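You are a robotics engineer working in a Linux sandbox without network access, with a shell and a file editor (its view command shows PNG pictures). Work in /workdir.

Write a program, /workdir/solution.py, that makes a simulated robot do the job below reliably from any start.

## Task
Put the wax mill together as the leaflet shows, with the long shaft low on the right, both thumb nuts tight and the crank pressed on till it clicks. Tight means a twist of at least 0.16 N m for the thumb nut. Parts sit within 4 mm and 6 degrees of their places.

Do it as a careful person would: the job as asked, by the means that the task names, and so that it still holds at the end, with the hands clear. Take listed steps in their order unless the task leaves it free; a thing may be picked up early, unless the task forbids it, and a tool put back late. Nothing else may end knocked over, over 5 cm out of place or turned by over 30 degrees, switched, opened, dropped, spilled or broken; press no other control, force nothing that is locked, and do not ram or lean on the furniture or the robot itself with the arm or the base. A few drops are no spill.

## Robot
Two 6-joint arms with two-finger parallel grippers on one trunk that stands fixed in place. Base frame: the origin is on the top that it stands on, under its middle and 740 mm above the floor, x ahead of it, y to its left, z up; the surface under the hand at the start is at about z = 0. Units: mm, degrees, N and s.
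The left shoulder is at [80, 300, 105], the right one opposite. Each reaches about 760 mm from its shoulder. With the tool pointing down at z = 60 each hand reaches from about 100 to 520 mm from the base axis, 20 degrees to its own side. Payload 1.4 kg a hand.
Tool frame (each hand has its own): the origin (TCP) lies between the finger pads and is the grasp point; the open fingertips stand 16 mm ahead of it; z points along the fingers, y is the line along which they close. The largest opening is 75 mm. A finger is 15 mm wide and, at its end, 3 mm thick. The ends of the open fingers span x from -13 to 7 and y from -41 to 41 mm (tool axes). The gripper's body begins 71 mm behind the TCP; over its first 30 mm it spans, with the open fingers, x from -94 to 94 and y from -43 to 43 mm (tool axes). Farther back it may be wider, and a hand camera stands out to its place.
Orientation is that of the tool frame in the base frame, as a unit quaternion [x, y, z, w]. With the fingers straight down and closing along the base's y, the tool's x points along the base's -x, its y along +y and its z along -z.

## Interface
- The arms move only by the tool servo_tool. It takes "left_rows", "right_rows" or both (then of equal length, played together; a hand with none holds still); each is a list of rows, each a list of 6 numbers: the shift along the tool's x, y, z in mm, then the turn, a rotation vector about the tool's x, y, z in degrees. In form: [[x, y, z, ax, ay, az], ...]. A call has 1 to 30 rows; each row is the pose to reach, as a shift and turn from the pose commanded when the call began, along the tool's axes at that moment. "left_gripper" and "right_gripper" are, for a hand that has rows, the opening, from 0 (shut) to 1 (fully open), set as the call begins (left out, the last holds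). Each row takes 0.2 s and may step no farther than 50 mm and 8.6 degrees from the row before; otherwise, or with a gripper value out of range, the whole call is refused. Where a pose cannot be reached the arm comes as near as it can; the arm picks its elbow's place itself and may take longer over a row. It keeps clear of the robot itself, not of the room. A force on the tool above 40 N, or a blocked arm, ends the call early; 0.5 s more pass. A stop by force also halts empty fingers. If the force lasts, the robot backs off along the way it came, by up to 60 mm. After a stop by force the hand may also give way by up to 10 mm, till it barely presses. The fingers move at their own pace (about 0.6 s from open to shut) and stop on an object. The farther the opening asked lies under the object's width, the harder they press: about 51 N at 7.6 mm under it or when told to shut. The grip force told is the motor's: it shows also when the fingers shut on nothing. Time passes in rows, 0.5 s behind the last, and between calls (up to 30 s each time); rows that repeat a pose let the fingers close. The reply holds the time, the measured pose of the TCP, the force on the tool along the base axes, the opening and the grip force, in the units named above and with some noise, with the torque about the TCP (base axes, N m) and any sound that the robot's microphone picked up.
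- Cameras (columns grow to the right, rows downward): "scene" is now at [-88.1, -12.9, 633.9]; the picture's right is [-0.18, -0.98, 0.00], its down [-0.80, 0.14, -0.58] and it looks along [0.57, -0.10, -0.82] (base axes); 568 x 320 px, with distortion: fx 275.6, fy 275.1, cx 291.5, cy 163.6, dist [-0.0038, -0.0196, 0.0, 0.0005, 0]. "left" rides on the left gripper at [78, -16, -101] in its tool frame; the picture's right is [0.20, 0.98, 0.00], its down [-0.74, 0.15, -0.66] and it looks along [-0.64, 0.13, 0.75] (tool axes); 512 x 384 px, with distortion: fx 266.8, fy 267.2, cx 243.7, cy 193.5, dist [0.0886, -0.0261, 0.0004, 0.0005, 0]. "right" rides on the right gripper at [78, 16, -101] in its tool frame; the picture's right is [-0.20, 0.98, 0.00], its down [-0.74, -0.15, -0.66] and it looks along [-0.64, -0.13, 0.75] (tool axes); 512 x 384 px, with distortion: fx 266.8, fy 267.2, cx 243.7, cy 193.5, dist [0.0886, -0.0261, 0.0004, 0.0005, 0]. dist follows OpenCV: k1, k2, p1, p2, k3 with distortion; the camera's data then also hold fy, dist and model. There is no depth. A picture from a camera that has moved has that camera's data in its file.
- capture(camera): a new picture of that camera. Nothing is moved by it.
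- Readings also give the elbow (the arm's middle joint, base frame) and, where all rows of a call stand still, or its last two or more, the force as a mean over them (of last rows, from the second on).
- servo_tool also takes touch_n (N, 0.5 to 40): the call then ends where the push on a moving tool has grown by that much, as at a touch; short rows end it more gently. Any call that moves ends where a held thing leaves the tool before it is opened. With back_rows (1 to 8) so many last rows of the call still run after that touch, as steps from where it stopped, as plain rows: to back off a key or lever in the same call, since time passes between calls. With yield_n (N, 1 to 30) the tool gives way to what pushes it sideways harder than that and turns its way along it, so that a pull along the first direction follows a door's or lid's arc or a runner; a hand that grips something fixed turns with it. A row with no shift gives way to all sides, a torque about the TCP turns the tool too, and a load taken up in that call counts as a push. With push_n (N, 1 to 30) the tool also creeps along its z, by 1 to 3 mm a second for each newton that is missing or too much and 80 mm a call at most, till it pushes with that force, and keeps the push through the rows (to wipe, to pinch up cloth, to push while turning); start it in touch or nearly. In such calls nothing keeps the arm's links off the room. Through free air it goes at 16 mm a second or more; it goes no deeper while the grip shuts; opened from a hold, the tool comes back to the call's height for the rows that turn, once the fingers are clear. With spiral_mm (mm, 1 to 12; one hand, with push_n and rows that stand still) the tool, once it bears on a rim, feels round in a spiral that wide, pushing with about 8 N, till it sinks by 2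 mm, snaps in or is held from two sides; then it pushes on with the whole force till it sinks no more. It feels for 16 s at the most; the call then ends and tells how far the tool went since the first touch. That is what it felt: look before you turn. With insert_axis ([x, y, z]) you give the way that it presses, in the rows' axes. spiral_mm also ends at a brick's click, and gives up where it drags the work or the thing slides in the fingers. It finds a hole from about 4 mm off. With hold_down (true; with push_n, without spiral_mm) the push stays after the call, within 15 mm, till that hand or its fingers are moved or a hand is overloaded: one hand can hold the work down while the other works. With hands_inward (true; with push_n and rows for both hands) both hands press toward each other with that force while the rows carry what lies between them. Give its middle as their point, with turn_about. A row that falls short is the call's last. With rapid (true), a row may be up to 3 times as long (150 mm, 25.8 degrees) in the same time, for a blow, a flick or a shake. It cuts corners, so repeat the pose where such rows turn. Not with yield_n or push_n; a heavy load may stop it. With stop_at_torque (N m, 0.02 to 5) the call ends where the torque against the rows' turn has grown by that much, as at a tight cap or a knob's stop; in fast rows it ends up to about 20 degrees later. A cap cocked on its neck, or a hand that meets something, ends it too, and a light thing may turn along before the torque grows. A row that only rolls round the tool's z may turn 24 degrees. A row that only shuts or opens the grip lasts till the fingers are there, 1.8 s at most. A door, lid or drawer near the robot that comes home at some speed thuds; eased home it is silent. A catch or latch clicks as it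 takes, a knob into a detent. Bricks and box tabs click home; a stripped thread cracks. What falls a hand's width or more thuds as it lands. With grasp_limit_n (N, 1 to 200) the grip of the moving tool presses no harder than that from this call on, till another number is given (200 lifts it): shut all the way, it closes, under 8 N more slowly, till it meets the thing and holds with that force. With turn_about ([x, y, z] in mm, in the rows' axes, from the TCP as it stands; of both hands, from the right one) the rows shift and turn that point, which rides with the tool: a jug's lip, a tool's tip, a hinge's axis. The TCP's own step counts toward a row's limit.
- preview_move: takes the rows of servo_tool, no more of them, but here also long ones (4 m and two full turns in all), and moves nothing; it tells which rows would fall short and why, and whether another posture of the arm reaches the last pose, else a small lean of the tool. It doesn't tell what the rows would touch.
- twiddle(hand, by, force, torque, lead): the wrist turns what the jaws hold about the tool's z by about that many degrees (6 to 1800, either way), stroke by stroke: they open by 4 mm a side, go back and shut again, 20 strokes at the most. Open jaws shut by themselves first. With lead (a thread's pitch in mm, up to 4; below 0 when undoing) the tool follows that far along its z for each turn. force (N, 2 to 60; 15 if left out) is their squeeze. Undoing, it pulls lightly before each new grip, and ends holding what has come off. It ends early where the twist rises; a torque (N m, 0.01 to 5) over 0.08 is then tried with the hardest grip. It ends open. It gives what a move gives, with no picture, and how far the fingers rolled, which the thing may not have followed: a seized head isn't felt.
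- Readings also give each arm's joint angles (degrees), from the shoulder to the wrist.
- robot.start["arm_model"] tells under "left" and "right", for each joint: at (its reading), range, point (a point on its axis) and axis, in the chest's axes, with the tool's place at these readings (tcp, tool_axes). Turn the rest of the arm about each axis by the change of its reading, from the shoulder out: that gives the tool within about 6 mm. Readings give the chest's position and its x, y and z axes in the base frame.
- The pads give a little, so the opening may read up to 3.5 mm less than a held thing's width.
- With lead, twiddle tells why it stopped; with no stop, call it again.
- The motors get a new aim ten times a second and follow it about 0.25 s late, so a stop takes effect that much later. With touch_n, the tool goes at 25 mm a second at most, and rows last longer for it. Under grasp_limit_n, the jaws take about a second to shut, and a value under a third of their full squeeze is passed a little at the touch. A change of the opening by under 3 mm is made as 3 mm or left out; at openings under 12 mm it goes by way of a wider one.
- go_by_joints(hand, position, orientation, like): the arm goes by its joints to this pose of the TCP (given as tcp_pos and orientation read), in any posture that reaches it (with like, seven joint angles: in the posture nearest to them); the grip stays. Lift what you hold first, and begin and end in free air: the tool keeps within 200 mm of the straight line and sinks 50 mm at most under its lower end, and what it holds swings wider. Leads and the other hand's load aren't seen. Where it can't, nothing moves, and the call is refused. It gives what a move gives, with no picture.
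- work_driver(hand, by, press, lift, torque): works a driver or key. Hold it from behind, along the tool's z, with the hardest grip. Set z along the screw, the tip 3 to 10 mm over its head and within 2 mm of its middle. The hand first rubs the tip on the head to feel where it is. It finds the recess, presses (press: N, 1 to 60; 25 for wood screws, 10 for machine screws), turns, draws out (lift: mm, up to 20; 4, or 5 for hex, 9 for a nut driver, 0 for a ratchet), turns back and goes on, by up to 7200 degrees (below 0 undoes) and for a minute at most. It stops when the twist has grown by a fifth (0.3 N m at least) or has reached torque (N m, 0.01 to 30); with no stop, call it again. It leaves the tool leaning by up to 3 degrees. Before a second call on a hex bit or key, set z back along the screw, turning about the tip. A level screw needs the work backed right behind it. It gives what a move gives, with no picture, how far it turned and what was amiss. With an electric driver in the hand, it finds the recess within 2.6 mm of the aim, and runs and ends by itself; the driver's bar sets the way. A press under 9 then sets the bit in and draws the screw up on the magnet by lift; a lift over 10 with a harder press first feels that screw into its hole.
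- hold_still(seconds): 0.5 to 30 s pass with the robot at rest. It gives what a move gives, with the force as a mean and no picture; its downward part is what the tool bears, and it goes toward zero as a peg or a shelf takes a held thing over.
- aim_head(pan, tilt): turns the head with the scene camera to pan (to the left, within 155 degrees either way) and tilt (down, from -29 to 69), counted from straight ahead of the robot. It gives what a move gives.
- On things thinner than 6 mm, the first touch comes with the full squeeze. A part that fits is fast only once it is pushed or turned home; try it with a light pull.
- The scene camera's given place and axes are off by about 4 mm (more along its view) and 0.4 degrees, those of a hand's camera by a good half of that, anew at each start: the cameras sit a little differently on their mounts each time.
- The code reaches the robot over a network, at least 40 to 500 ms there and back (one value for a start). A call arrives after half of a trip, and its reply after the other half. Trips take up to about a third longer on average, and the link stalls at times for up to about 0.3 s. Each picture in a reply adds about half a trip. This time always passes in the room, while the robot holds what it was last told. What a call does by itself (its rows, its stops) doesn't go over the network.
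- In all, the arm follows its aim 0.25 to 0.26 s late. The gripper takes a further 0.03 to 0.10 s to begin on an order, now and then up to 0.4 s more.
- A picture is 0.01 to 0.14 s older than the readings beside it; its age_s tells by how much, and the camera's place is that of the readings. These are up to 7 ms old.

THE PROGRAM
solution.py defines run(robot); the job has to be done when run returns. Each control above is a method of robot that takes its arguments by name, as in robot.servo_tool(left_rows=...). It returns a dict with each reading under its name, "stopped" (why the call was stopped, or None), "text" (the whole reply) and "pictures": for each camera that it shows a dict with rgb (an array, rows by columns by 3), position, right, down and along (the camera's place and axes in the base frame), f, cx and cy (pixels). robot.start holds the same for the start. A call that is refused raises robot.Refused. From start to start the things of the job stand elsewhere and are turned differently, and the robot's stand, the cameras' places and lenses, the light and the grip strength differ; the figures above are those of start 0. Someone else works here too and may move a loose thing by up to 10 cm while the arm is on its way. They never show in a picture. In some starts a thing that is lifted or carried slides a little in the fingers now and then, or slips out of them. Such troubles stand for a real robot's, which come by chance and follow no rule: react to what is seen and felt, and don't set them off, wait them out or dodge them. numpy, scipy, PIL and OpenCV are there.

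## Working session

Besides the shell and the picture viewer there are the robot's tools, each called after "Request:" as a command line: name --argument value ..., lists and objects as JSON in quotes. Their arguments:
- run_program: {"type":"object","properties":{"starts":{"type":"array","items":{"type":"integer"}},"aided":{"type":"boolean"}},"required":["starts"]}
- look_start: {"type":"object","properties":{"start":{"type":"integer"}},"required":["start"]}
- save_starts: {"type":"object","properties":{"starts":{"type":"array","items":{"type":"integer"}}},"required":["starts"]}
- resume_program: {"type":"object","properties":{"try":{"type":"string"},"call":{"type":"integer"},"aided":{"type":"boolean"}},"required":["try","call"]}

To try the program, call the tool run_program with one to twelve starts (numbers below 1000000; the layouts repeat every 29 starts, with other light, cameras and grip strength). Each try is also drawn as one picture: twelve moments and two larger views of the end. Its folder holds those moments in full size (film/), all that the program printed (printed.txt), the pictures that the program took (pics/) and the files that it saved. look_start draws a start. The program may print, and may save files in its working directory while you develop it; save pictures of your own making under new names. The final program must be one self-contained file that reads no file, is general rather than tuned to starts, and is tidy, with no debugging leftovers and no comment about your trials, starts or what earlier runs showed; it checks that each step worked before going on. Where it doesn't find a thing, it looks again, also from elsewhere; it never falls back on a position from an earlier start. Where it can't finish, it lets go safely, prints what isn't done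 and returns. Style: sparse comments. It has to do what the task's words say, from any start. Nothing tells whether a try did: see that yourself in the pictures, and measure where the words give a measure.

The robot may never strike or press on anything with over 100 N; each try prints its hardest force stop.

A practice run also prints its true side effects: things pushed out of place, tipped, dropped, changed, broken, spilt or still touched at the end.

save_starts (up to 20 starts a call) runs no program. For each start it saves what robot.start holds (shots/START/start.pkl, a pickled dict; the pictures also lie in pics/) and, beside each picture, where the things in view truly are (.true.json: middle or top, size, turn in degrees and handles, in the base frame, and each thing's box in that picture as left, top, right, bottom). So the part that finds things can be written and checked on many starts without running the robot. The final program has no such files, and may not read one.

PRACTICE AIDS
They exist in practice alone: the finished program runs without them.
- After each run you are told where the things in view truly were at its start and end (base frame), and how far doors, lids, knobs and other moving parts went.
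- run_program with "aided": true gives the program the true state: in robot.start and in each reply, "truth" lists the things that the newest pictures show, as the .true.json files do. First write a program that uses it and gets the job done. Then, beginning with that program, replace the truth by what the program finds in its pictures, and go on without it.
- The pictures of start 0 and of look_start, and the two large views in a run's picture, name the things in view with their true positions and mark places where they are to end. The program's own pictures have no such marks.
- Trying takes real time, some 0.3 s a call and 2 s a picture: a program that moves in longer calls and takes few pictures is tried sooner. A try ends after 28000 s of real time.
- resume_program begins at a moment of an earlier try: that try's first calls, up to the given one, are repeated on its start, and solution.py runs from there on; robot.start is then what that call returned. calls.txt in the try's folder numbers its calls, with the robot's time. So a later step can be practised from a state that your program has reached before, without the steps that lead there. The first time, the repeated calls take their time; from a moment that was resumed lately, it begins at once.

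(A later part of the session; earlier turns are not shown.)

```bash
cd /workdir; cat src/a_geom.py src/b*.py src/c*.py
```

```text
"""Assembles the wax mill with two arms, guided by model edges fitted to the camera pictures."""
import contextlib
import dataclasses
import functools
import itertools

import cv2
import numpy as np
from scipy import ndimage
from scipy.spatial import ConvexHull
from scipy.spatial.transform import Rotation

HANDS = ("left", "right")
EX, EY, EZ = np.eye(3)
inv, norm = np.linalg.inv, np.linalg.norm


# ---------------------------------------------------------------- geometry

def skew(v):
    return np.array([[0, -v[2], v[1]], [v[2], 0, -v[0]], [-v[1], v[0], 0.0]])


def rot(v):
    """Rotation matrix of a rotation vector in degrees."""
    v = np.radians(v)
    a = np.sqrt(v @ v)
    if a < 1e-12:
        return np.eye(3)
    k = skew(v / a)
    return np.eye(3) + np.sin(a) * k + (1 - np.cos(a)) * k @ k


def rotvec(R):
    return np.degrees(cv2.Rodrigues(np.ascontiguousarray(R[:3, :3]))[0].ravel())


def pose(p=(0, 0, 0), R=None):
    T = np.eye(4)
    T[:3, 3] = p
    if R is not None:
        T[:3, :3] = R
    return T


def flat(x, y, z=0.0, yaw=0.0):
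    return pose((x, y, z), rot(EZ * yaw))


def twist(d):
    return pose(d[:3], rot(np.asarray(d[3:], float)))


def untwist(T):
    return np.r_[T[:3, 3], rotvec(T)]


def apply(T, X):
    return np.asarray(X, float) @ T[:3, :3].T + T[:3, 3]


def shifted(T, v):
    return pose(v) @ T


def turned(T, v, about):
    R = rot(np.asarray(v, float))
    return pose(about - R @ about, R) @ T


def adjoint(T):
    """Carries a small motion (mm, degrees) given in frame T over to T's parent."""
    R = T[:3, :3]
    return np.block([[R, skew(T[:3, 3]) @ R * np.pi / 180], [np.zeros((3, 3)), R]])


def spread(sigmas, T=np.eye(4)):
    A = adjoint(T)
    return A @ np.diag(np.square(sigmas, dtype=float)) @ A.T


def planar(T, shift, turn):
    """The doubt, in its own axes, of a pose that can only slide and turn on the table."""
    return spread([shift, shift, 0.1, 0.1, 0.1, turn], pose(R=T[:3, :3].T))


def yaw_of(T):
    return np.degrees(np.arctan2(T[1, 0], T[0, 0]))


def wrap(a, period=360.0):
    return (a + period / 2) % period - period / 2


def tool_axes(yaw, pitch, roll=0.0):
    """Fingers down, leaning by pitch toward the heading yaw, the camera trailing."""
    return rot(EZ * yaw) @ rot(EX * roll) @ rot(-EY * pitch) @ np.diag([-1.0, 1, -1])


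def between(A, B, t):
    return pose(A[:3, 3] + t * (B[:3, 3] - A[:3, 3]), rot(t * rotvec(B @ inv(A))) @ A[:3, :3])
from a_geom import *


# ---------------------------------------------------------------- shapes

def box(x, y, z):
    return np.array(list(itertools.product(x, y, z)), float)


def prism(outline, span, axis):
    """An outline in the two other axes, drawn out along one axis."""
    return np.array([np.insert(np.array(p, float), axis, s) for s in span for p in outline])


def lathe(profile, axis, at=(0, 0, 0), n=24):
    """Rings (radius, place on the axis) turned about an axis."""
    a = np.arange(n) * 2 * np.pi / n
    return np.vstack([prism(np.c_[r * np.cos(a), r * np.sin(a)], [s], axis) for r, s in profile]) + at


def mirrored(V, axis):
    return V * (1 - 2 * np.eye(3)[axis])


class Shape:
    """A union of convex pieces (material, corners), with drawn rings (material, corners, normal)."""

    def __init__(self, pieces, rings=()):
        self.pieces = pieces
        planes, first, material, group, edges, corners = [], [], [], [], [], []
        for name, V in pieces:
            hull = ConvexHull(V)
            eq = hull.equations
            same = np.abs((eq[:, None] - eq[None]) * [30, 30, 30, 1]).max(2) < 0.02
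            keep, face = np.unique(same.argmax(1), return_inverse=True)
            n0, v0 = len(planes), len(corners)
            smooth = np.arange(len(keep))
            for i, (tri, near) in enumerate(zip(hull.simplices, hull.neighbors)):
                for k, j in enumerate(near):
                    if face[i] < face[j]:
                        sharp = eq[i, :3] @ eq[j, :3] < 0.94
                        edges.append((*(np.delete(tri, k) + v0), face[i] + n0, face[j] + n0, sharp))
                        if not sharp:
                            smooth[smooth == smooth[face[j]]] = smooth[face[i]]
            first.append(n0)
            planes += list(eq[keep])
            group += list(smooth + n0)
            material += [name] * len(keep)
            corners += list(V)
        self.solid = len(planes)
        for name, V, n in rings:
            v0, f = len(corners), len(planes)
            edges += [(v0 + k, v0 + (k + 1) % len(V), f, f, 2) for k in range(len(V))]
            planes.append(np.r_[n, -np.dot(n, V[0])])
            material.append(name)
            corners += list(V)
        self.planes, self.first, self.group = np.array(planes), np.array(first), np.array(group)
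        self.material, self.edges, self.corners = np.array(material), np.array(edges, int), np.array(corners)
        self.low, self.high = self.corners.min(0), self.corners.max(0)
        self.spans = list(zip(first, first[1:] + [self.solid]))
        self.boxes = np.array([[V.min(0), V.max(0)] for _, V in pieces])

    def cast(self, origin, D):
        """Distance along each ray to the first face that it meets, and that face."""
        depth, face = np.full(len(D), np.inf), np.full(len(D), -1)
        D = np.where(np.abs(D) < 1e-9, 1e-9, D)
        for (a, b), bounds in zip(self.spans, self.boxes):
            t = (bounds - origin)[:, None] / D
            rays = np.flatnonzero(t.min(0).max(1) <= t.max(0).min(1))
            if not len(rays):
                continue
            P = self.planes[a:b]
            slope = D[rays] @ P[:, :3].T
            t = -(P[:, :3] @ origin + P[:, 3]) / np.where(slope == 0, 1e-12, slope)
            entry = np.where(slope < 0, t, -np.inf)
            t0 = entry.max(1)
            hit = (t0 < np.where(slope >= 0, t, np.inf).min(1)) & (t0 > 0) & (t0 < depth[rays])
            depth[rays[hit]], face[rays[hit]] = t0[hit], a + entry[hit].argmax(1)
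        return depth, face

    def distance(self, X, within=40.0):
        """A lower bound of each point's distance from the shape, negative inside it."""
        d = np.full(len(X), within)
        close = np.flatnonzero(((X > self.low - within) & (X < self.high + within)).all(1))
        if len(close):
            P = self.planes[:self.solid]
            faces = np.maximum.reduceat(P[:, :3] @ X[close].T + P[:, 3:], self.first)
            d[close] = np.minimum(faces.min(0), within)
        return d

    def skin(self, step):
        """Points spread over the surface."""
        X = []
        for _, V in self.pieces:
            for a, b, c in V[ConvexHull(V).simplices]:
                n = int(max(norm(b - a), norm(c - a), norm(c - b)) / step * 1.5) + 1
                X += [a + (b - a) * i / n + (c - a) * j / n for i in range(n + 1) for j in range(n + 1 - i)]
        X = np.array(X)
        X = X[np.argsort(-norm(X - X.mean(0), axis=1))]
        return X[np.unique(np.round(X / step), axis=0, return_index=True)[1]]
from b_shape import *


# ---------------------------------------------------------------- the parts, in the mill's axes (x away, y left)

CHEEK_Y, STUD_X, PIN_X = 71.0, 24.0, -67.0
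BASE_TOP, SLOT_FOOT, BRACKET_TOP, CHEEK_TOP, STUD_TOP = 12.0, 82.0, 102.0, 165.0, 187.5
SHAFT_Z, BLOCK_Z, BRIDGE_Z, NUT_Z, SHOULDER_Y, HANDLE_X = 90.0, 142.0, 172.0, 180.0, -93.5, 57.7


def ring(radius, axis, at):
    return lathe([(radius, 0)], axis, at, 16)


def make_frame():
    prong = np.vstack([box((8.35, 40), (62, 80), (SLOT_FOOT, CHEEK_TOP - 4.5)), box((11.4, 37), (65, 77), [CHEEK_TOP])])
    side = [prism([(-52, BASE_TOP), (52, BASE_TOP), (40, SLOT_FOOT), (-40, SLOT_FOOT)], (62, 80), 1),
            prong, mirrored(prong, 0),
            prism([(-40, BRACKET_TOP), (-88, BRACKET_TOP), (-88, 95), (-40, 70)], (64, 78), 1)]
    rib = prism([(29.6, BASE_TOP), (36, BASE_TOP), (36, 19.5), (34, 19.5)], (-40, 40), 1)
    base = np.vstack([box((-59.3, 59.3), (-99.3, 99.3), (1.2, 10.3)), box((-57.8, 57.8), (-97.8, 97.8), (0, 11.8))])
    pieces = [("green", V) for V in [base, rib, mirrored(rib, 0), *side, *(mirrored(V, 1) for V in side)]]
    for s in (1, -1):
        pieces += [("steel", lathe([(3.8, CHEEK_TOP), (3.8, STUD_TOP)], 2, (s * STUD_X, s * CHEEK_Y, 0))),
                   ("steel", lathe([(3, BRACKET_TOP), (3, 113), (1.2, 117)], 2, (PIN_X, s * CHEEK_Y, 0)))]
    return Shape(pieces)


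def make_cradle():
    wall = [box((-70, 70), (63.6, 77.6), (3, 22))]
    wall += [box(x, (63.6, 77.6), (22, 36)) for x in ((-70, -54), (-36, 36), (54, 70))]
    return Shape([("wood", V) for V in [box((-69, 69), (-83.4, 83.4), (0, 3)), *wall, *(mirrored(V, 1) for V in wall)]])


def make_roller(long):
    pieces = [[(21.3, -56), (22, -55.3), (22, 55.3), (21.3, 56)], [(13, 56), (13, 59)], [(13, -56), (13, -59)],
              [(8, 59), (8, 81)], [(8, -59), (8, -81 - 12.5 * long)]]
    if long:
        pieces.append([(6, -93.5), (6, -106.5), (4.2, -109.5)])
    return Shape([("steel", lathe(p, 1)) for p in pieces])


def make_trough():
    side, end = box((26, 28.8), (-57.7, 57.7), (0, 46)), box((-26, 26), (54.9, 57.7), (0, 46))
    floor = box((-26, 26), (-54.9, 54.9), (0, 4))
    return Shape([("copper", V) for V in (side, mirrored(side, 0), end, mirrored(end, 1), floor)])


def make_block():
    flange = box((-12.75, 12.75), (9.65, 13.3), (6.1, 29.7))
    core = np.vstack([box((-8.1, 8.1), (-9.65, 9.65), (2.8, 29.7)), box((-5.7, 5.7), (-9.65, 9.65), [0])])
    return Shape([("brass", V) for V in (flange, mirrored(flange, 1), core)])


def make_bridge():
    grip = np.vstack([box((-6.5, 6.5), (-29, 29), (7.8, 25.5)), box((-4.3, 4.3), (-26.8, 26.8), [27.7])])
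    return Shape([("red", box((-34.8, 34.8), (-85.8, 85.8), (0, 7.8))), ("red", grip)],
                 [("red", ring(4.7, 2, (s * STUD_X, s * CHEEK_Y, 7.8)), EZ) for s in (1, -1)])


def make_board():
    return Shape([("brown", box((-23.85, 23.85), (-83.9, 83.9), (0, 11.7)))],
                 [("brown", ring(3.4, 2, (0, s * CHEEK_Y, 11.7)), EZ) for s in (1, -1)])


def make_nut():
    return Shape([("iron", lathe([(15, 5), (15, 17)], 2)), ("iron", lathe([(8.6, 0), (8.6, 5)], 2))],
                 [("iron", ring(4.2, 2, (0, 0, 17)), EZ)])


def make_crank():
    """Its origin is the mouth of the socket; the arm lies along x."""
    grip = lathe([(9.7, -24.8), (13, -31), (13, -70), (10.1, -74.8)], 1, (HANDLE_X, 0, 0))
    return Shape([("iron", lathe([(13, -24), (13, 0)], 1)), ("iron", box((10, 65), (-24, -18), (-7.7, 7.7))),
                  ("wood", grip)], [("iron", ring(7.6, 1, (0, 0, 0)), EY)])


def make_fingers(opening):
    layers = [box((7, -3.5), (0, 2.2), [15]), box((7, -29), (1.4, 6.6), [-13]), box((7, -62), (3.2, 23), [-49]),
              box((7, -94), (3.6, 24), (-58, -69))]
    return [("finger", (np.vstack(pair) + EY * opening / 2) * [1, s, 1])
            for s in (1, -1) for pair in zip(layers, layers[1:])]


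def plain(*pieces):
    return Shape([("robot", V) for V in pieces])


def make_hand(side):
    camera = box((-11, 11), (-11, 11), (-11, 11)) @ (rot(-EZ * side * 11.5) @ rot(-EY * 41)).T + (92.5, -side * 19, -118)
    stalk = np.r_[box([-20], (-side * 2, -side * 14), (-131, -120)), box([86], (-side * 13, -side * 23), (-129, -118))]
    return plain(PALM.corners, lathe([(31, -96), (31, -195)], 2, (-44, 0, 0), 8), stalk, camera)


SHAPES = dict(frame=make_frame(), cradle=make_cradle(), trough=make_trough(), long=make_roller(True),
              short=make_roller(False), block=make_block(), bridge=make_bridge(), board=make_board(), nut=make_nut(),
              crank=make_crank(), leaflet=Shape([("paper", prism([(-96, 0), (42, 265), (96, 0)], (-210, 210), 1))]))
IN_CRADLE = dict(long=pose((-45, 0, 30)), short=pose((45, 0, 30)))
SHAPES["rack"] = Shape(SHAPES["cradle"].pieces + [(name, apply(T, V)) for kind, T in IN_CRADLE.items()
                                                  for name, V in SHAPES[kind].pieces])
FINGERS = [Shape(make_fingers(0)[:3]), Shape(make_fingers(0)[3:])]
OPEN_FINGERS = Shape([make_fingers(75)[k] for k in (0, 1, 3, 4)])
SHAPES["tips"] = OPEN_FINGERS
PALM = plain(box((-92, 7), (-41, 41), (-96, -68)))
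HAND = {hand: make_hand(side) for hand, side in zip(HANDS, (1, -1))}
LINKS = [plain(box((-36, 36), (-36, 36), (-30, 200)), box((-45, 45), (-54, 54), (190, 305))),
         plain(prism([(-35, -30), (35, -30), (33, 280), (-33, 280), (-85, 0)], (-38, 38), 1)),
         plain(box((-48, 48), (-36, 36), (0, 105)))]
ARM_FOOT = plain(box((-38, 38), (-102, 102), (0, 5)), lathe([(39, 0), (39, 60), (48, 75), (48, 140)], 2, n=12))
# The room that the robot itself keeps free round an arm's foot.
FOOT_ZONE = plain(np.vstack([lathe([(26, 0), (26, 34), (22.5, 47), (13, 56.5), (1, 60)], 2, at, 12)
                             for at in box((-17, 17), (-93, 93), [0])]), lathe([(60, 0), (60, 180)], 2, n=12))
HEAD_POLE = plain(lathe([(58, 0), (58, 30)], 2, n=10), np.r_[box((-40, 40), (-40, 40), [30]), box((-190, -115), (-30, 30), [520])])


def fingers(opening):
    return [(FINGERS[0], pose((0, opening / 2, 0))), (FINGERS[1], pose((0, -opening / 2, 0)))]


# The sides that a part may lie on, as its axis that then points up, the proper one first.
SIDES = dict(block=(EZ, EX, EY, -EZ), nut=(EZ, EX, -EZ), trough=(EZ, EY, EX, -EZ), crank=(EZ, -EZ))
ROUND = dict(long=EY, short=EY, nut=EZ)


def middle(kind):
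    return (SHAPES[kind].low + SHAPES[kind].high) / 2


def lowest(kind, T):
    return apply(T, SHAPES[kind].corners)[:, 2].min()


def lying(kind, up=EZ):
    """The pose of a part that lies with one axis up and its middle over the origin."""
    T = pose(R=rot(90 * (np.cross(up, EZ) if up[2] == 0 else EX * (1 - up[2]))))
    return shifted(T, -np.r_[apply(T, middle(kind))[:2], lowest(kind, T)])


def on_table(kind, T):
    """The nearest pose in which a part rests on the table."""
    up, axis = T[2, :3], ROUND.get(kind, np.zeros(3))
    side = up * (1 - axis) if axis.any() and abs(up @ axis) < 0.7 else up * (np.abs(up) == np.abs(up).max())
    for _ in range(3):
        T = turned(T, np.degrees(np.cross(T[:3, :3] @ side / norm(side), EZ)), T[:3, 3])
    return shifted(T, -EZ * lowest(kind, T))
```

```bash
cd /workdir; cat src/d*.py src/e*.py
```

```text
from c_parts import *


# ---------------------------------------------------------------- pictures

# Bounds of log(red / green), log(blue / green) and log brightness, each against the table top's.
COLOURS = dict(green=[(-3, -0.15), (-0.7, 0.45), (-3.5, 0.4)],
               copper=[(0.35, 3), (-3, -0.3), (-3.5, 0.4)],
               brass=[(0.08, 0.75), (-3, -0.38), (-3, 0.4)],
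               red=[(0.55, 3), (-0.4, 0.6), (-3, 0.4)],
               brown=[(0.13, 0.6), (-0.45, 0.2), (-3, -0.6)],
               iron=[(-0.3, 0.12), (-0.1, 0.6), (-4, -0.75)],
               steel=[(-0.3, 0.08), (0.04, 0.6), (-1.2, 1)],
               wood=[(0.02, 0.45), (-0.8, -0.1), (-1.3, 0.5)])
SOFTNESS = np.array([0.03, 0.04, 0.1], np.float32)
PALLOR = np.array([2.2, 2.2, 1], np.float32)
SURE_COLOURS = ("green", "copper", "brass", "red", "brown", "iron")


def likeness(tint, material):
    low, high = np.array(COLOURS[material], np.float32).T
    room = (np.minimum(tint - low, high - tint) / SOFTNESS).min(-1)
    return 0.5 + 0.5 * np.tanh(room / 2)


class View:
    """One picture with its lens; poses given to it are in the camera's frame."""

    def __init__(self, picture):
        self.rgb = np.asarray(picture["rgb"], np.float32)
        self.size = np.array(self.rgb.shape[1::-1])
        self.f = np.array([picture["f"], picture.get("fy", picture["f"])])
        self.centre = np.array([picture["cx"], picture["cy"]])
        self.dist = np.array(picture.get("dist", np.zeros(5)), float)
        axes = np.c_[picture["right"], picture["down"], picture["along"]]
        self.pose = pose(picture["position"], Rotation.from_matrix(axes).as_matrix())
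        self.tone = cv2.GaussianBlur(np.sqrt(self.rgb + 6) * 16, (0, 0), 0.6)
        mix = np.array([[1, -1, 0], [0, -1, 1], [1 / 3, 1 / 3, 1 / 3]], np.float32)
        self.tint = cv2.transform(np.log(cv2.GaussianBlur(self.rgb, (0, 0), 0.7) + 3), mix)

    def project(self, X):
        xy = X[..., :2] / np.maximum(X[..., 2:], 1.0)
        r = np.minimum((xy ** 2).sum(-1, keepdims=True), 2.2)
        k1, k2, p1, p2, k3 = self.dist
        cross = 2 * xy[..., :1] * xy[..., 1:]
        xy = xy * (1 + r * (k1 + r * (k2 + r * k3))) + cross * [p1, p2] + (r + 2 * xy ** 2) * [p2, p1]
        return xy * self.f + self.centre

    def rays(self, uv):
        K = np.array([[self.f[0], 0, self.centre[0]], [0, self.f[1], self.centre[1]], [0, 0, 1]])
        xy = cv2.undistortPoints(np.asarray(uv, float).reshape(-1, 1, 2), K, self.dist)[:, 0]
        return np.c_[xy, np.ones(len(xy))]

    def inside(self, uv, margin=0):
        return ((uv >= margin) & (uv <= self.size - 1 - margin)).all(-1)

    def may_show(self, shape, T):
        X = apply(T, box(*zip(shape.low, shape.high)))
        slack = X[:, 2:] * (self.size / 2 + 40) / self.f
        return not ((X[:, :2] > slack).all(0) | (X[:, :2] < -slack).all(0)).any() and X[:, 2].max() > 0

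    def mask(self, bodies, materials=()):
        """Zero where none of the bodies is; else one, or the number of the listed material."""
        M = np.zeros(self.rgb.shape[:2], np.uint8)
        for shape, T in bodies:
            X = apply(T, shape.corners)
            uv, first = np.int32(np.round(np.clip(self.project(X), -2000, 2000) * 8)), 0
            for name, V in shape.pieces:
                own = slice(first, first + len(V))
                first += len(V)
                if X[own, 2].min() > 5 and (name in materials or not materials):
                    value = materials.index(name) + 1 if materials else 1
                    cv2.fillConvexPoly(M, cv2.convexHull(uv[own]), value, shift=3)
        return M

    @staticmethod
    def cast(bodies, D):
        """Depth, surface number, material and plane of what each ray meets first."""
        depth, surface = np.full(len(D), np.inf), np.full(len(D), -1)
        material, plane = np.full(len(D), "", "U8"), np.zeros((len(D), 4))
        for k, (shape, T) in enumerate(bodies):
            t, face = shape.cast(inv(T)[:3, 3], D @ T[:3, :3])
            hit = t < depth
            face = face[hit]
            depth[hit], surface[hit] = t[hit], shape.group[face] + 1000 * k
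            material[hit], plane[hit] = shape.material[face], shape.planes[face] @ inv(T)
        return depth, surface, material, plane

    def outline(self, shape, T, others=(), step=4.0, skip=()):
        """Points on the shape's visible edges, with the materials on both sides of each."""
        i, j, f, g, sharp = shape.edges.T
        front = shape.planes @ inv(T)[:, 3] > 0
        C = apply(T, shape.corners)
        use = (front[f] != front[g]) | (front[f] & (sharp > 0))
        use = np.flatnonzero(use & (np.minimum(C[i, 2], C[j, 2]) > 10) & ~np.isin(shape.material[f], skip))
        length = np.minimum(norm(self.project(C[i[use]]) - self.project(C[j[use]]), axis=1), 600)
        count = np.diff(np.r_[0, np.floor(np.cumsum(length) / step)]).astype(int)
        edge = np.repeat(use, count)
        t = np.concatenate([(np.arange(n) + 0.5) / max(n, 1) for n in count] + [[]])[:, None]
        X = C[i[edge]] * (1 - t) + C[j[edge]] * t
        uv = self.project(X)
        n = (self.project(X + 0.01 * (C[j[edge]] - C[i[edge]])) - uv)[:, ::-1] * [1, -1]
        n /= norm(n, axis=1, keepdims=True) + 1e-12
        ok = self.inside(uv, 4)
        edge, t, X, uv, n = edge[ok], t[ok], X[ok], uv[ok], n[ok]
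        if not len(X):
            return None
        D = X / X[:, 2:]
        side = np.c_[n / self.f, np.zeros(len(n))]
        rays = np.vstack([D + s * side for s in (0, -0.4, 0.4, -2.2, 2.2)])
        depth, surface, material, plane = (a.reshape(5, len(X), *a.shape[1:])
                                           for a in self.cast([(shape, T), *others], rays))
        ring = sharp[edge] == 2
        own = (surface[1:3] >= 0) & (surface[1:3] < 1000)
        crease = (plane[1, :, :3] * plane[2, :, :3]).sum(1) < 0.95
        differ = crease | (np.abs(plane[1, :, 3] - plane[2, :, 3]) > 8) | (material[1] != material[2])
        ok = (depth[0] > X[:, 2] - 0.7) & own.any(0) & (differ | ring)
        ok &= (depth[1:3].min(0) > X[:, 2] - 6) & (np.abs(depth[1:3] - X[:, 2]).min(0) < 8)
        ok &= (material[1] == material[3]) & (material[2] == material[4])
        lone = (surface[1] == surface[3]) & (surface[2] == surface[4])
        ok &= lone | (material[1] != material[2])
        if ok.sum() < 6:
            return None
        return dict(X=apply(inv(T), X[ok]), uv=uv[ok], n=n[ok], sides=material[1:3, ok], edge=edge[ok], t=t[ok],
                    weight=np.where(lone[ok], 1.0, 0.4))

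    def sample(self, image, uv):
        uv = uv.astype(np.float32)
        return cv2.remap(image, uv[..., 0], uv[..., 1], cv2.INTER_LINEAR, borderMode=cv2.BORDER_REPLICATE)

    def peaks(self, e, reach, count=6):
        """The places across each edge point that look most like that edge, and how much they do."""
        s = np.arange(-2 * reach - 5, 2 * reach + 6) / 2
        line = e["uv"][:, None] + s[:, None] * e["n"][:, None]
        along = e["n"][:, None, ::-1] * [1, -1]
        tone = sum(self.sample(self.tone, line + k * along) for k in (-1.2, 0, 1.2)) / 3
        step = tone[:, 5:-3] - tone[:, 3:-5]
        grey = step.mean(2, keepdims=True)
        S = np.sqrt(grey[..., 0] ** 2 + 2 * ((step - grey) ** 2).sum(2))
        worth = S ** 2 / (S ** 2 + 20)
        tint = self.sample(self.tint, line)
        for material in SURE_COLOURS:
            rows = np.flatnonzero((e["sides"] == material).any(0))
            if len(rows):
                p = likeness(tint[rows], material)
                pale = np.maximum(p, likeness(tint[rows] * PALLOR, material))
                a, b = (e["sides"][k, rows, None] == material for k in (0, 1))
                fits = np.where(a, pale[:, :-8], 1 - 0.75 * p[:, :-8]) * np.where(b, pale[:, 8:], 1 - 0.75 * p[:, 8:])
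                fits = np.where(a & b, np.maximum(fits, 0.6 * np.maximum(p[:, :-8], p[:, 8:])), fits)
                worth[rows] *= 0.1 + 0.9 * fits
        a, b, c = S[:, :-2], S[:, 1:-1], S[:, 2:]
        worth = np.where((b >= a) & (b > c) & self.inside(line[:, 5:-5], 1), worth[:, 1:-1], 0)
        place = s[5:-5] + np.clip(0.25 * (a - c) / np.minimum(a - 2 * b + c, -1e-6), -0.25, 0.25)
        best = np.argsort(-worth * (1 + 0.002 * b), 1)[:, :count]
        return np.take_along_axis(place, best, 1), np.take_along_axis(worth, best, 1)

    def slopes(self, e, T):
        """Pixels that each edge point moves across its edge for a small motion of the shape."""
        X = apply(T, e["X"])
        g = np.stack([((self.project(X + 0.01 * a) - self.project(X)) * e["n"]).sum(1) for a in T[:3, :3].T], 1) * 100
        return np.c_[g, np.cross(e["X"], g) * np.pi / 180]

    def fit(self, shape, T, cov, others=()):
        """Moves a shape, whose pose is known within cov, onto its edges.

        Returns the motion, its covariance, the share of the edges that was met and their length in pixels."""
        firm, d, doubt = inv(cov), np.zeros(6), cov
        extent = np.ptp(np.clip(self.project(apply(T, shape.corners)), 0, self.size), axis=0).sum()
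        step = float(np.clip(extent / 70, 1.5, 6))
        for turn in range(4):
            now = T @ twist(d)
            e = self.outline(shape, now, others, step)
            if e is None:
                return np.zeros(6), cov, 0.0, 0.0
            J = self.slopes(e, now)
            sigma = np.sqrt(((J @ doubt) * J).sum(1)).max()
            reach = int(np.clip(2.6 * sigma + 3, 4, 60))
            place, worth = self.peaks(e, reach, min(reach // 2 + 2, 9))
            weight = e["weight"] * min(step / 4, 40 / e["weight"].sum())
            moves = np.zeros((1, 6))
            if sigma > 1.5:
                moves = np.random.default_rng(turn).multivariate_normal(np.zeros(6), doubt * 1.3, 3000)
                moves[:300] *= 0.3
                s = np.arange(-reach, reach + 1)
                blur = np.clip(sigma / 5, 1.2, 3.5)
                table = (worth[..., None] * np.exp(-0.5 * ((s - place[..., None]) / blur) ** 2)).max(1)
                index = np.clip(np.rint(moves @ J.T).astype(int) + reach, 0, 2 * reach)
                score = table[np.arange(len(J)), index] @ weight - 0.2 * (((d + moves) @ firm) * (d + moves)).sum(1)
                moves = moves[np.argsort(-score)[:24]]
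            for width in np.geomspace(np.clip(sigma / 3, 1.2, 4), 0.7, 9):
                miss = place - (moves @ J.T)[..., None]
                near = worth * np.exp(-0.5 * (miss / width) ** 2)
                share = near / (near.sum(2, keepdims=True) + 0.2) * (weight / width ** 2)[:, None]
                H = (J.T * share.sum(2)[:, None]) @ J + firm
                pull = (share * miss).sum(2) @ J - (d + moves) @ firm
                moves = moves + np.linalg.solve(H, pull[..., None])[..., 0]
            met = (worth * np.exp(-0.5 * (place - (moves @ J.T)[..., None]) ** 2 / 1.2)).max(2)
            best = np.argmax(met @ weight - 0.2 * (((d + moves) @ firm) * (d + moves)).sum(1))
            d = untwist(twist(d) @ twist(moves[best]))
            doubt = 2 * inv(H[best]) + 0.01 * cov
            if turn and np.abs(J @ moves[best]).max() < 1:
                break
        return d, inv(H[best]), met[best] @ weight / weight.sum(), len(J) * step
from d_vision import *


# ---------------------------------------------------------------- arm geometry

UPPER_ARM, FOREARM, ELBOW_BEND, WRIST_LINK = 264.0, 252.3, 13.76, 74.1
SHOULDER = np.array([20.0, 105.0])
TCP_OFFSET = np.array([44.2, 0, 166.2])
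JOINT_LOW, JOINT_HIGH = np.array([[-146, -88, 2, -88, -88, -118], [146, 118, 175, 88, 88, 118]])


def spins(axis, angles):
    """Poses turned about one of the axes by each of the angles."""
    a = np.radians(angles)
    i, j = (axis + 1) % 3, (axis + 2) % 3
    T = np.tile(np.eye(4), np.shape(a) + (1, 1))
    T[..., i, i] = T[..., j, j] = np.cos(a)
    T[..., j, i], T[..., i, j] = np.sin(a), -np.sin(a)
    return T


def forward(base, q):
    """The poses of upper arm, forearm, wrist and tool."""
    tilt = np.cumsum(q[..., 1:4], -1) - [0, ELBOW_BEND, 0]
    links = spins(2, q[..., :1]) @ spins(1, tilt)
    tool = links[..., 2, :, :] @ spins(0, q[..., 4]) @ spins(2, q[..., 5])
    pan = np.radians(q[..., 0])
    at = np.stack([base[0] + SHOULDER[0] * np.cos(pan), base[1] + SHOULDER[0] * np.sin(pan), SHOULDER[1] + 0 * pan], -1)
    for k, length in enumerate((UPPER_ARM, FOREARM, WRIST_LINK)):
        links[..., k, :3, 3] = at
        at = at + length * links[..., k, :3, 2]
    tool[..., :3, 3] = at + tool[..., :3, :3] @ TCP_OFFSET
    return tool, links


def backward(base, T):
    """Joint angles of tool poses, and the room in degrees that is left to the nearest limit."""
    x, y, z = np.moveaxis(T[..., :3, 3] - T[..., :3, :3] @ TCP_OFFSET - [*base, 0], -1, 0)
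    pan = np.arctan2(y, x)
    c, s = np.cos(pan)[..., None], np.sin(pan)[..., None]
    out, across = c * T[..., 0, :3] + s * T[..., 1, :3], c * T[..., 1, :3] - s * T[..., 0, :3]
    tilt = np.arctan2(out[..., 2], T[..., 2, 2]) % (2 * np.pi)
    radius = np.hypot(x, y)
    r, z = radius - WRIST_LINK * np.sin(tilt) - SHOULDER[0], z - WRIST_LINK * np.cos(tilt) - SHOULDER[1]
    cosine = (r * r + z * z - UPPER_ARM ** 2 - FOREARM ** 2) / (2 * UPPER_ARM * FOREARM)
    bend = np.arccos(np.clip(cosine, -1, 1))
    lift = np.arctan2(r, z) - np.arctan2(FOREARM * np.sin(bend), UPPER_ARM + FOREARM * np.cos(bend))
    q = np.degrees(np.stack([pan, lift, bend, tilt - lift - bend, -np.arcsin(np.clip(across[..., 2], -1, 1)),
                             np.arctan2(across[..., 0], across[..., 1])], -1))
    q += np.array([0, 0, ELBOW_BEND, -ELBOW_BEND, 0, 0])
    room = np.minimum(q - JOINT_LOW, JOINT_HIGH - q).min(-1)
    unusual = np.minimum(np.minimum(np.degrees(bend) - 20, (radius - 60) / 3), 76 - np.abs(q[..., 4]))
    return q, np.minimum(room, unusual)
```

```bash
cd /workdir; cat src/f*.py src/g*.py
```

```text
from e_arm import *


# ---------------------------------------------------------------- what is known of arms and things

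# Errors of an arm: six joint offsets, the give of three joints, what is left at the tool, the camera's mount.
OFFSETS, GIVE, REST, MOUNT = slice(0, 6), slice(6, 9), slice(9, 15), slice(15, 21)
REST_SIGMA = np.array([1.2, 1.2, 1.2, 0.3, 0.3, 0.3])
ARM_SIGMA = np.r_[[1.6] * 6, [0.12] * 3, REST_SIGMA, [2.0] * 3, [0.3] * 3]
HEAD_SIGMA = np.r_[[0] * 15, 3, 3, 6, [0.4] * 3]
COUNT = dict(frame=1, trough=1, bridge=1, board=1, cradle=1, crank=1, block=2, nut=2, long=1, short=1)
MASS = dict(long=0.3, short=0.3, trough=0.1, bridge=0.1, board=0.05, crank=0.1)


class Thing:
    """Its pose is in the base frame or, while it is held, in that tool's frame."""

    def __init__(self, kind, T):
        self.kind, self.shape, self.T = kind, SHAPES[kind], T
        self.hand = self.grasp = self.plan = None
        self.placed = self.fitted = False
        self.refits = 0


class Arm:
    def __init__(self, hand, start):
        self.hand, self.side = hand, 1 if hand == "left" else -1
        self.base = (np.array(start["arm_model"][hand]["point"][0]) + start["chest position"])[:2]
        self.errors, self.load, self.watching = np.zeros(21), None, False
        self.way_out, self.shunned = [], []
        self.errors[GIVE] = 0.12
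        self.parked = np.array([15.0 * self.side, -30, 90, 70, 0, 0])
        self.take_readings(start)
        self.aim = self.read
        self.mount = inv(self.read) @ View(start["pictures"][hand]).pose

    def take_readings(self, reply):
        R = Rotation.from_quat(reply[self.hand + "_orientation"]).as_matrix()
        self.read, self.opening = pose(reply[self.hand + "_tcp_pos"], R), reply[self.hand + "_opening"]
        self.force, self.torque = (np.array(reply[self.hand + k]) for k in ("_force", "_wrist_torque"))
        self.squeeze = reply[self.hand + "_gripper_force"]

    def offsets(self, q):
        """True less read joint angles; the pitch joints give under the weight that they carry."""
        tool, links = forward(self.base, q)
        out = np.array([*rot(EZ * q[0])[:2, 0], 0])
        r = np.r_[links[:, :3, 3] @ out, apply(tool, [(-44.2, 0, -166.2), (-44, 0, -100), (0, 0, 0)]) @ out]
        at = np.r_[(r[:3] + r[1:4]) / 2, r[3:]]
        mass = np.array([1.2, 1.0, 0.4, 0.4, 0.7, MASS.get(self.load.kind, 0) if self.load else 0])
        torque = [mass[k:] @ (at[k:] - r[k]) * 9.81e-3 for k in range(3)]
        return self.errors[OFFSETS] + np.r_[0, self.errors[GIVE] * torque, 0, 0]

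    def true(self, read=None):
        q = backward(self.base, self.read if read is None else read)[0]
        return forward(self.base, q + self.offsets(q))[0] @ twist(self.errors[REST])

    def as_read(self, T):
        q = backward(self.base, T @ inv(twist(self.errors[REST])))[0]
        return forward(self.base, q - self.offsets(q - self.offsets(q)))[0]

    def camera(self, given):
        return self.true(given @ inv(self.mount)) @ self.lens()

    def lens(self):
        return self.mount @ twist(self.errors[MOUNT])

    def joints(self):
        return backward(self.base, self.true())[0]

    def bodies(self, q=None):
        tool, links = forward(self.base, self.joints() if q is None else q)
        hand = [(HAND[self.hand], tool)] + [(shape, tool @ T) for shape, T in fingers(self.opening)]
        return hand + list(zip(LINKS, links))


class Head:
    hand = "scene"

    def __init__(self):
        self.errors = np.zeros(21)

    def camera(self, given):
        return given @ twist(self.errors[MOUNT])


class World:
    """A Kalman filter over the errors of arms and cameras and the poses of the things."""

    def __init__(self, start):
        self.arms, self.head = [Arm(hand, start) for hand in HANDS], Head()
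        self.things, self.slots, self.cov, self.white = [], {}, np.zeros((0, 0)), {}
        self.last_seen, self.fallen = {}, set()
        for arm in self.arms:
            self.assume(arm, np.diag(ARM_SIGMA ** 2))
        self.assume(self.head, np.diag(HEAD_SIGMA ** 2))
        self.fixtures = [(ARM_FOOT, flat(*arm.base)) for arm in self.arms] + [(HEAD_POLE, np.eye(4))]

    def assume(self, key, cov):
        if key not in self.slots:
            self.slots[key] = np.arange(len(cov)) + len(self.cov)
            self.cov = np.pad(self.cov, (0, len(cov)))
        i = self.slots[key]
        self.cov[i] = self.cov[:, i] = 0
        self.cov[np.ix_(i, i)] = cov

    def loosen(self, key, cov, part=slice(None)):
        i = self.slots[key][part]
        self.cov[np.ix_(i, i)] += cov

    def state(self):
        return self.cov.copy(), {key: (key.T if isinstance(key, Thing) else key.errors).copy() for key in self.slots}

    def restore(self, state):
        self.cov = state[0].copy()
        for key, value in state[1].items():
            setattr(key, "T" if isinstance(key, Thing) else "errors", value.copy())

    def travelled(self, arm, way):
        keep, i = np.exp(-way / 200), self.slots[arm][REST]
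        arm.errors[REST] *= keep
        self.cov[i] *= keep
        self.cov[:, i] *= keep
        self.loosen(arm, np.diag(REST_SIGMA ** 2) * (1 - keep ** 2), REST)

    def lay(self, thing, T, shift, turn):
        """Takes the thing to lie on the table, within so many mm and degrees."""
        thing.T, thing.hand = T, None
        self.assume(thing, planar(T, shift, turn))
        if thing not in self.things:
            self.things.append(thing)

    def attach(self, thing, T, sigmas):
        """Takes the thing to sit in the mill, so that it shares the doubt of the frame's pose."""
        thing.T, thing.hand = T, None
        self.assume(thing, spread(sigmas))
        i, j, A = self.slots[thing], self.slots[self.frame], adjoint(inv(T) @ self.frame.T)
        self.cov[i] += A @ self.cov[j]
        self.cov[:, i] += self.cov[:, j] @ A.T

    def forget(self, thing):
        self.things.remove(thing)
        self.last_seen[thing.kind] = self.place(thing)[:3, 3]
        if thing.hand:
            thing.hand.load = None
            self.fallen.add(thing.kind)

    def of_kind(self, *kinds):
        return [t for t in self.things if t.kind in kinds]

    def missing(self):
        return [kind for kind, count in COUNT.items() if len(self.of_kind(kind)) < count]

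    @property
    def frame(self):
        return self.of_kind("frame")[0]

    @staticmethod
    def place(thing):
        return thing.T if thing.hand is None else thing.hand.true() @ thing.T

    def shot(self, eye, picture):
        """A picture, with its colours set against the table's."""
        view = View(picture)
        view.eye = eye
        uv = np.stack(np.meshgrid(*(np.arange(3, n, 6) for n in view.size)), -1).reshape(-1, 2)
        X = self.table_points(view, uv)
        bare = (X[:, 0] > -100) & (X[:, 0] < 700) & (np.abs(X[:, 1]) < 600)
        bare &= view.mask(self.in_view(view))[uv[:, 1], uv[:, 0]] == 0
        tint = view.tint[uv[bare, 1], uv[bare, 0]]
        if len(tint) > 400:
            self.white[eye] = np.median(tint[tint[:, 2] > np.percentile(tint[:, 2], 30)], 0)
        view.tint -= self.white.get(eye, 0)
        return view

    @staticmethod
    def table_points(view, uv, height=0.0):
        C = view.eye.camera(view.pose)
        D = view.rays(uv) @ C[:3, :3].T
        return C[:3, 3] + D * (height - C[2, 3]) / np.minimum(D[:, 2:], -1e-3)

    def seen_from(self, view, thing):
        if thing.hand is view.eye:
            return inv(view.eye.lens()) @ thing.T
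        return inv(view.eye.camera(view.pose)) @ self.place(thing)

    def in_view(self, view, but=None):
        """Everything that may hide something, in the camera's frame."""
        eye, C = view.eye, inv(view.eye.camera(view.pose))
        robot = self.fixtures + [body for arm in self.arms if arm is not eye for body in arm.bodies()]
        bodies = [(t.shape, self.seen_from(view, t)) for t in self.things if t is not but]
        bodies += [(shape, C @ T) for shape, T in robot]
        if eye is not self.head:
            bodies += [(shape, inv(eye.lens()) @ T) for shape, T in fingers(eye.opening) + [(PALM, np.eye(4))]]
        return [(shape, T) for shape, T in bodies if view.may_show(shape, T)]

    def match(self, view, thing, others=None):
        """Fits a thing to a picture without taking the result over."""
        T, G = self.seen_from(view, thing), np.zeros((6, len(self.cov)))
        if not view.may_show(thing.shape, T):
            return dict(d=np.zeros(6), share=0.0, length=0.0)
        for source in {view.eye, thing.hand or view.eye}:
            for k, i in enumerate(self.slots[source]):
                if self.cov[i, i] > 0:
                    source.errors[k] += 0.02
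                    G[:, i] = untwist(inv(T) @ self.seen_from(view, thing)) * 50
                    source.errors[k] -= 0.02
        G[:, self.slots[thing]] = np.eye(6)
        before = G @ self.cov @ G.T + np.diag([0.2, 0.2, 0.2, 0.05, 0.05, 0.05]) ** 2
        others = self.in_view(view, thing) if others is None else others
        d, after, share, length = view.fit(thing.shape, T, before, others)
        return dict(G=G, before=before, after=after, d=d, share=share, length=length)

    def accept(self, m):
        gain = self.cov @ m["G"].T @ inv(m["before"])
        self.cov -= gain @ (m["before"] - m["after"]) @ gain.T
        change = gain @ m["d"]
        for key, i in self.slots.items():
            if isinstance(key, Thing):
                key.T = key.T @ twist(change[i])
            else:
                key.errors += change[i]

    def observe(self, view, thing, least=0.33):
        """Takes over what the picture shows of a thing; the less that is, the better it has to fit."""
        m = self.match(view, thing)
        there = (m["share"] - least) * m["length"] > 30
        if there:
            self.accept(m)
        return there
from f_world import *


# ---------------------------------------------------------------- moving the arms

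class Trouble(Exception):
    """A step did not go as it should."""


@functools.cache
def skin(shape, step):
    return shape.skin(step)


def hand_points(arm, opening, fine=True):
    """Points on the hand, each with the room that it needs: in fine work more, the farther it is from the tips."""
    X = [apply(T, skin(shape, 6 if fine else 18)) for shape, T in fingers(opening)]
    X = np.vstack(X + [skin(HAND[arm.hand], 10 if fine else 24)])
    return X, 1 + fine * np.clip((15 - X[:, 2]) / 45, 0, 2)


def clearance(arm, q, points, bodies, within=25.0):
    """How many times the room that hand and forearm need is free, for each posture."""
    tool, links = forward(arm.base, q)
    parts = [(tool, points[0]), (links[:, 1], skin(LINKS[1], 35)), (links[:, 2], skin(LINKS[2], 30))]
    X = np.concatenate([P @ T[:, :3, :3].swapaxes(1, 2) + T[:, None, :3, 3] for T, P in parts], 1)
    d = np.minimum(X[..., 2], within)
    for shape, T in bodies:
        corners = apply(T, shape.corners)
        near = ((X > corners.min(0) - within) & (X < corners.max(0) + within)).all(-1)
        if near.any():
            d[near] = np.minimum(d[near], shape.distance(apply(inv(T), X[near]), within))
    n = len(points[0])
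    own = (X[:, :n:4] - links[:, None, 0, :3, 3]) @ links[:, 0, :3, :3]
    own = LINKS[0].distance(own.reshape(-1, 3), within + 10).reshape(len(q), -1).min(1) - 10
    return np.minimum((d[:, :n] / points[1]).min(1), np.minimum(d[:, n:].min(1) - 2, own) / points[1].max())


def lines(poses, step, turn=7.0):
    """The poses after the first, joined by straight steps."""
    way = []
    for A, B in zip(poses, poses[1:]):
        n = int(max(norm(B[:3, 3] - A[:3, 3]) / step, norm(rotvec(B @ inv(A))) / turn) - 1e-6) + 1
        way += [between(A, B, k / n) for k in range(1, n + 1)]
    return way


def joint_lines(stops, step):
    return np.vstack([stops[:1]] + [np.linspace(a, b, int(norm((b - a) * JOINT_WORTH) / step) + 2)[1:]
                                    for a, b in zip(stops, stops[1:])])


JOINT_WORTH = np.array([7.0, 7, 6, 4.5, 4.5, 3.5])


class Mover(World):
    def __init__(self, robot):
        super().__init__(robot.start)
        self.robot, self.random, self.clicks = robot, np.random.default_rng(0), 0

    def call(self, control, **arguments):
        try:
            reply = getattr(self.robot, control)(**arguments)
        except self.robot.Refused as refusal:
            raise Trouble(str(refusal))
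        self.clicks += any(sound in reply["text"].partition("heard")[2] for sound in ("click", "snap"))
        for arm in self.arms:
            before = arm.read
            arm.take_readings(reply)
            self.travelled(arm, norm(untwist(inv(before) @ arm.read) * [1, 1, 1, 4, 4, 4]))
            if arm.load and (arm.opening < max(arm.load.grasp.width - 6, 0.4) or "left the tool" in reply["text"]):
                kind, arm.aim = arm.load.kind, arm.read
                self.forget(arm.load)
                raise Trouble(f"the {kind} slipped out of the fingers")
        return reply

    def look(self, eye):
        return self.shot(eye, self.robot.capture(camera=eye.hand)["pictures"][eye.hand])

    def other(self, arm):
        return self.arms[arm is self.arms[0]]

    def obstacles(self, arm, but=(), parked=True):
        things = [(t.shape, self.place(t)) for t in self.things if t.hand is not arm and t not in but]
        return things + self.fixtures + self.other(arm).bodies(self.other(arm).parked if parked else None)

    def zones(self, arm, tool):
        """Where the robot, going by its readings, will not let a hand come when it is near a pose."""
        T = tool @ inv(arm.as_read(tool))
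        return [(FOOT_ZONE, T @ flat(*a.base)) for a in self.arms if norm(a.base - tool[:2, 3]) < 330]

    def play(self, arm, poses, opening=None, pressing=False, **options):
        """Runs the tool through true poses and returns the last reply.

        Unless the tool is pressing, its command counts as reached, so that the arm's droop is made up for."""
        if not pressing:
            arm.aim = arm.read
        if opening is not None:
            options[arm.hand + "_gripper"] = float(np.clip(opening / 75, 0, 1))
        aims = lines([arm.aim] + [arm.as_read(T) for T in poses], 48, 8.4)
        for k in range(0, len(aims), 30):
            rows = [untwist(inv(arm.aim) @ T).tolist() for T in aims[k:k + 30]]
            reply = self.call("servo_tool", **{arm.hand + "_rows": rows}, **options)
            arm.aim = aims[k:k + 30][-1]
            if reply["stopped"] or "out of reach" in reply["text"]:
                arm.aim = arm.read
                reply["stopped"] = reply["stopped"] or "out of reach"
                break
        return reply

    def run_free(self, arm, poses, **options):
        reply = self.play(arm, poses, **options)
        if reply["stopped"]:
            raise Trouble(f"the {arm.hand} arm was stopped: {reply['stopped']}")

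    def straight(self, arm, *stops, step=20.0, **options):
        self.run_free(arm, lines([arm.true(), *stops], step), **options)

    def settle(self, arm, T, within=0.7, tries=3):
        for _ in range(tries):
            if norm(untwist(inv(T) @ arm.true()) * [1, 1, 1, 1.3, 1.3, 1.3]) < within:
                break
            self.straight(arm, T)

    def route(self, arm, goal, opening):
        """Postures on a short, free way; what is held stays low."""
        start, bodies = arm.joints(), self.obstacles(arm, parked=False) + [(FOOT_ZONE, flat(*a.base)) for a in self.arms]
        X, room = hand_points(arm, opening, False)
        if arm.load:
            held = apply(arm.load.T, skin(arm.load.shape, 16))
            X, room = np.r_[X, held], np.r_[room, np.ones(len(held))]
        ends = np.array([start, goal])
        tight = clearance(arm, ends, (X, room), bodies)

        def free(q, margin):
            away = norm((q[:, None] - ends) * JOINT_WORTH, axis=2)
            return clearance(arm, q, (X, room), bodies) > np.minimum((tight - 1.5 + away / 12).min(1), margin)

        for margin, wide in ((20, 0.5), (20, 1), (14, 1.6), (8, 1.2)):
            n = 200
            size = self.random.uniform(0.1, 1, (n, 1, 1)) * wide
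            sway = self.random.normal(size=(n, 2, 6)) * [22, 16, 16, 22, 18, 22] + [0, -28, -8, 22, 0, 0]
            along = np.sort(self.random.uniform(-0.2, 1.2, (n, 2, 1)), 1).clip(0, 1)
            via = np.clip(start + along * (goal - start) + size * sway, JOINT_LOW + 4, JOINT_HIGH - 4)
            via[::2, 1] = via[::2, 0]
            via[0] = start
            stops = np.concatenate([np.tile(start, (n, 1, 1)), via, np.tile(goal, (n, 1, 1))], 1)
            tool = forward(arm.base, via)[0]
            cost = norm(np.diff(stops, axis=1) * JOINT_WORTH, axis=2).sum(1) + tool[..., 2, 3].max(1) * bool(arm.load)
            usable = backward(arm.base, tool)[1].min(1) > 2
            usable[0] = True
            for k in np.argsort(cost):
                if usable[k] and free(via[k], margin).all():
                    q = joint_lines(stops[k], 12)
                    if free(q[::5], margin).all() and free(q, margin).all():
                        return stops[k]
        raise Trouble(f"no free way for the {arm.hand} arm")

    def travel(self, arm, T, opening=None, then=()):
        goal, room = backward(arm.base, T)
        arm.watching = False
        if room < 0:
            raise Trouble("a pose is out of reach")
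        q = joint_lines(self.route(arm, goal, max(arm.opening, opening or 0)), 3)
        tool = forward(arm.base, q)[0]
        turn = np.degrees(norm(np.diff(tool[:, :3, :3], axis=0), axis=(1, 2)) / np.sqrt(2))
        pace = np.max([norm(np.diff(tool[:, :3, 3], axis=0), axis=1) / (32 if arm.load else 42), turn / 7.6,
                       np.abs(np.diff(q, axis=0)).max(1) / 10], 0)
        done = np.r_[0, np.cumsum(pace + 1e-6)]
        marks = np.r_[0.35, np.linspace(1, done[-1] - 0.9, int(done[-1])), done[-1] - 0.3] if done[-1] > 3 else []
        q = np.array([np.interp([*marks, done[-1]], done, joint) for joint in q.T]).T
        self.run_free(arm, [*forward(arm.base, q)[0], *then], opening=opening)

    def withdraw(self, arm):
        """Leaves a narrow place by the way that was noted for it."""
        stops, arm.way_out = arm.way_out, []
        if stops:
            self.straight(arm, *stops, step=15)

    def park(self, arm):
        if np.abs(arm.joints() - arm.parked).max() > 6:
            self.travel(arm, forward(arm.base, arm.parked)[0])

    def go(self, arm, T, opening=None):
        """Travels to a pose once the other arm is out of the way."""
        self.park(self.other(arm))
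        self.travel(arm, T, opening)

    def grip(self, arm, opening, **options):
        return self.play(arm, [arm.true(arm.aim)], opening, pressing=True, **options)
```

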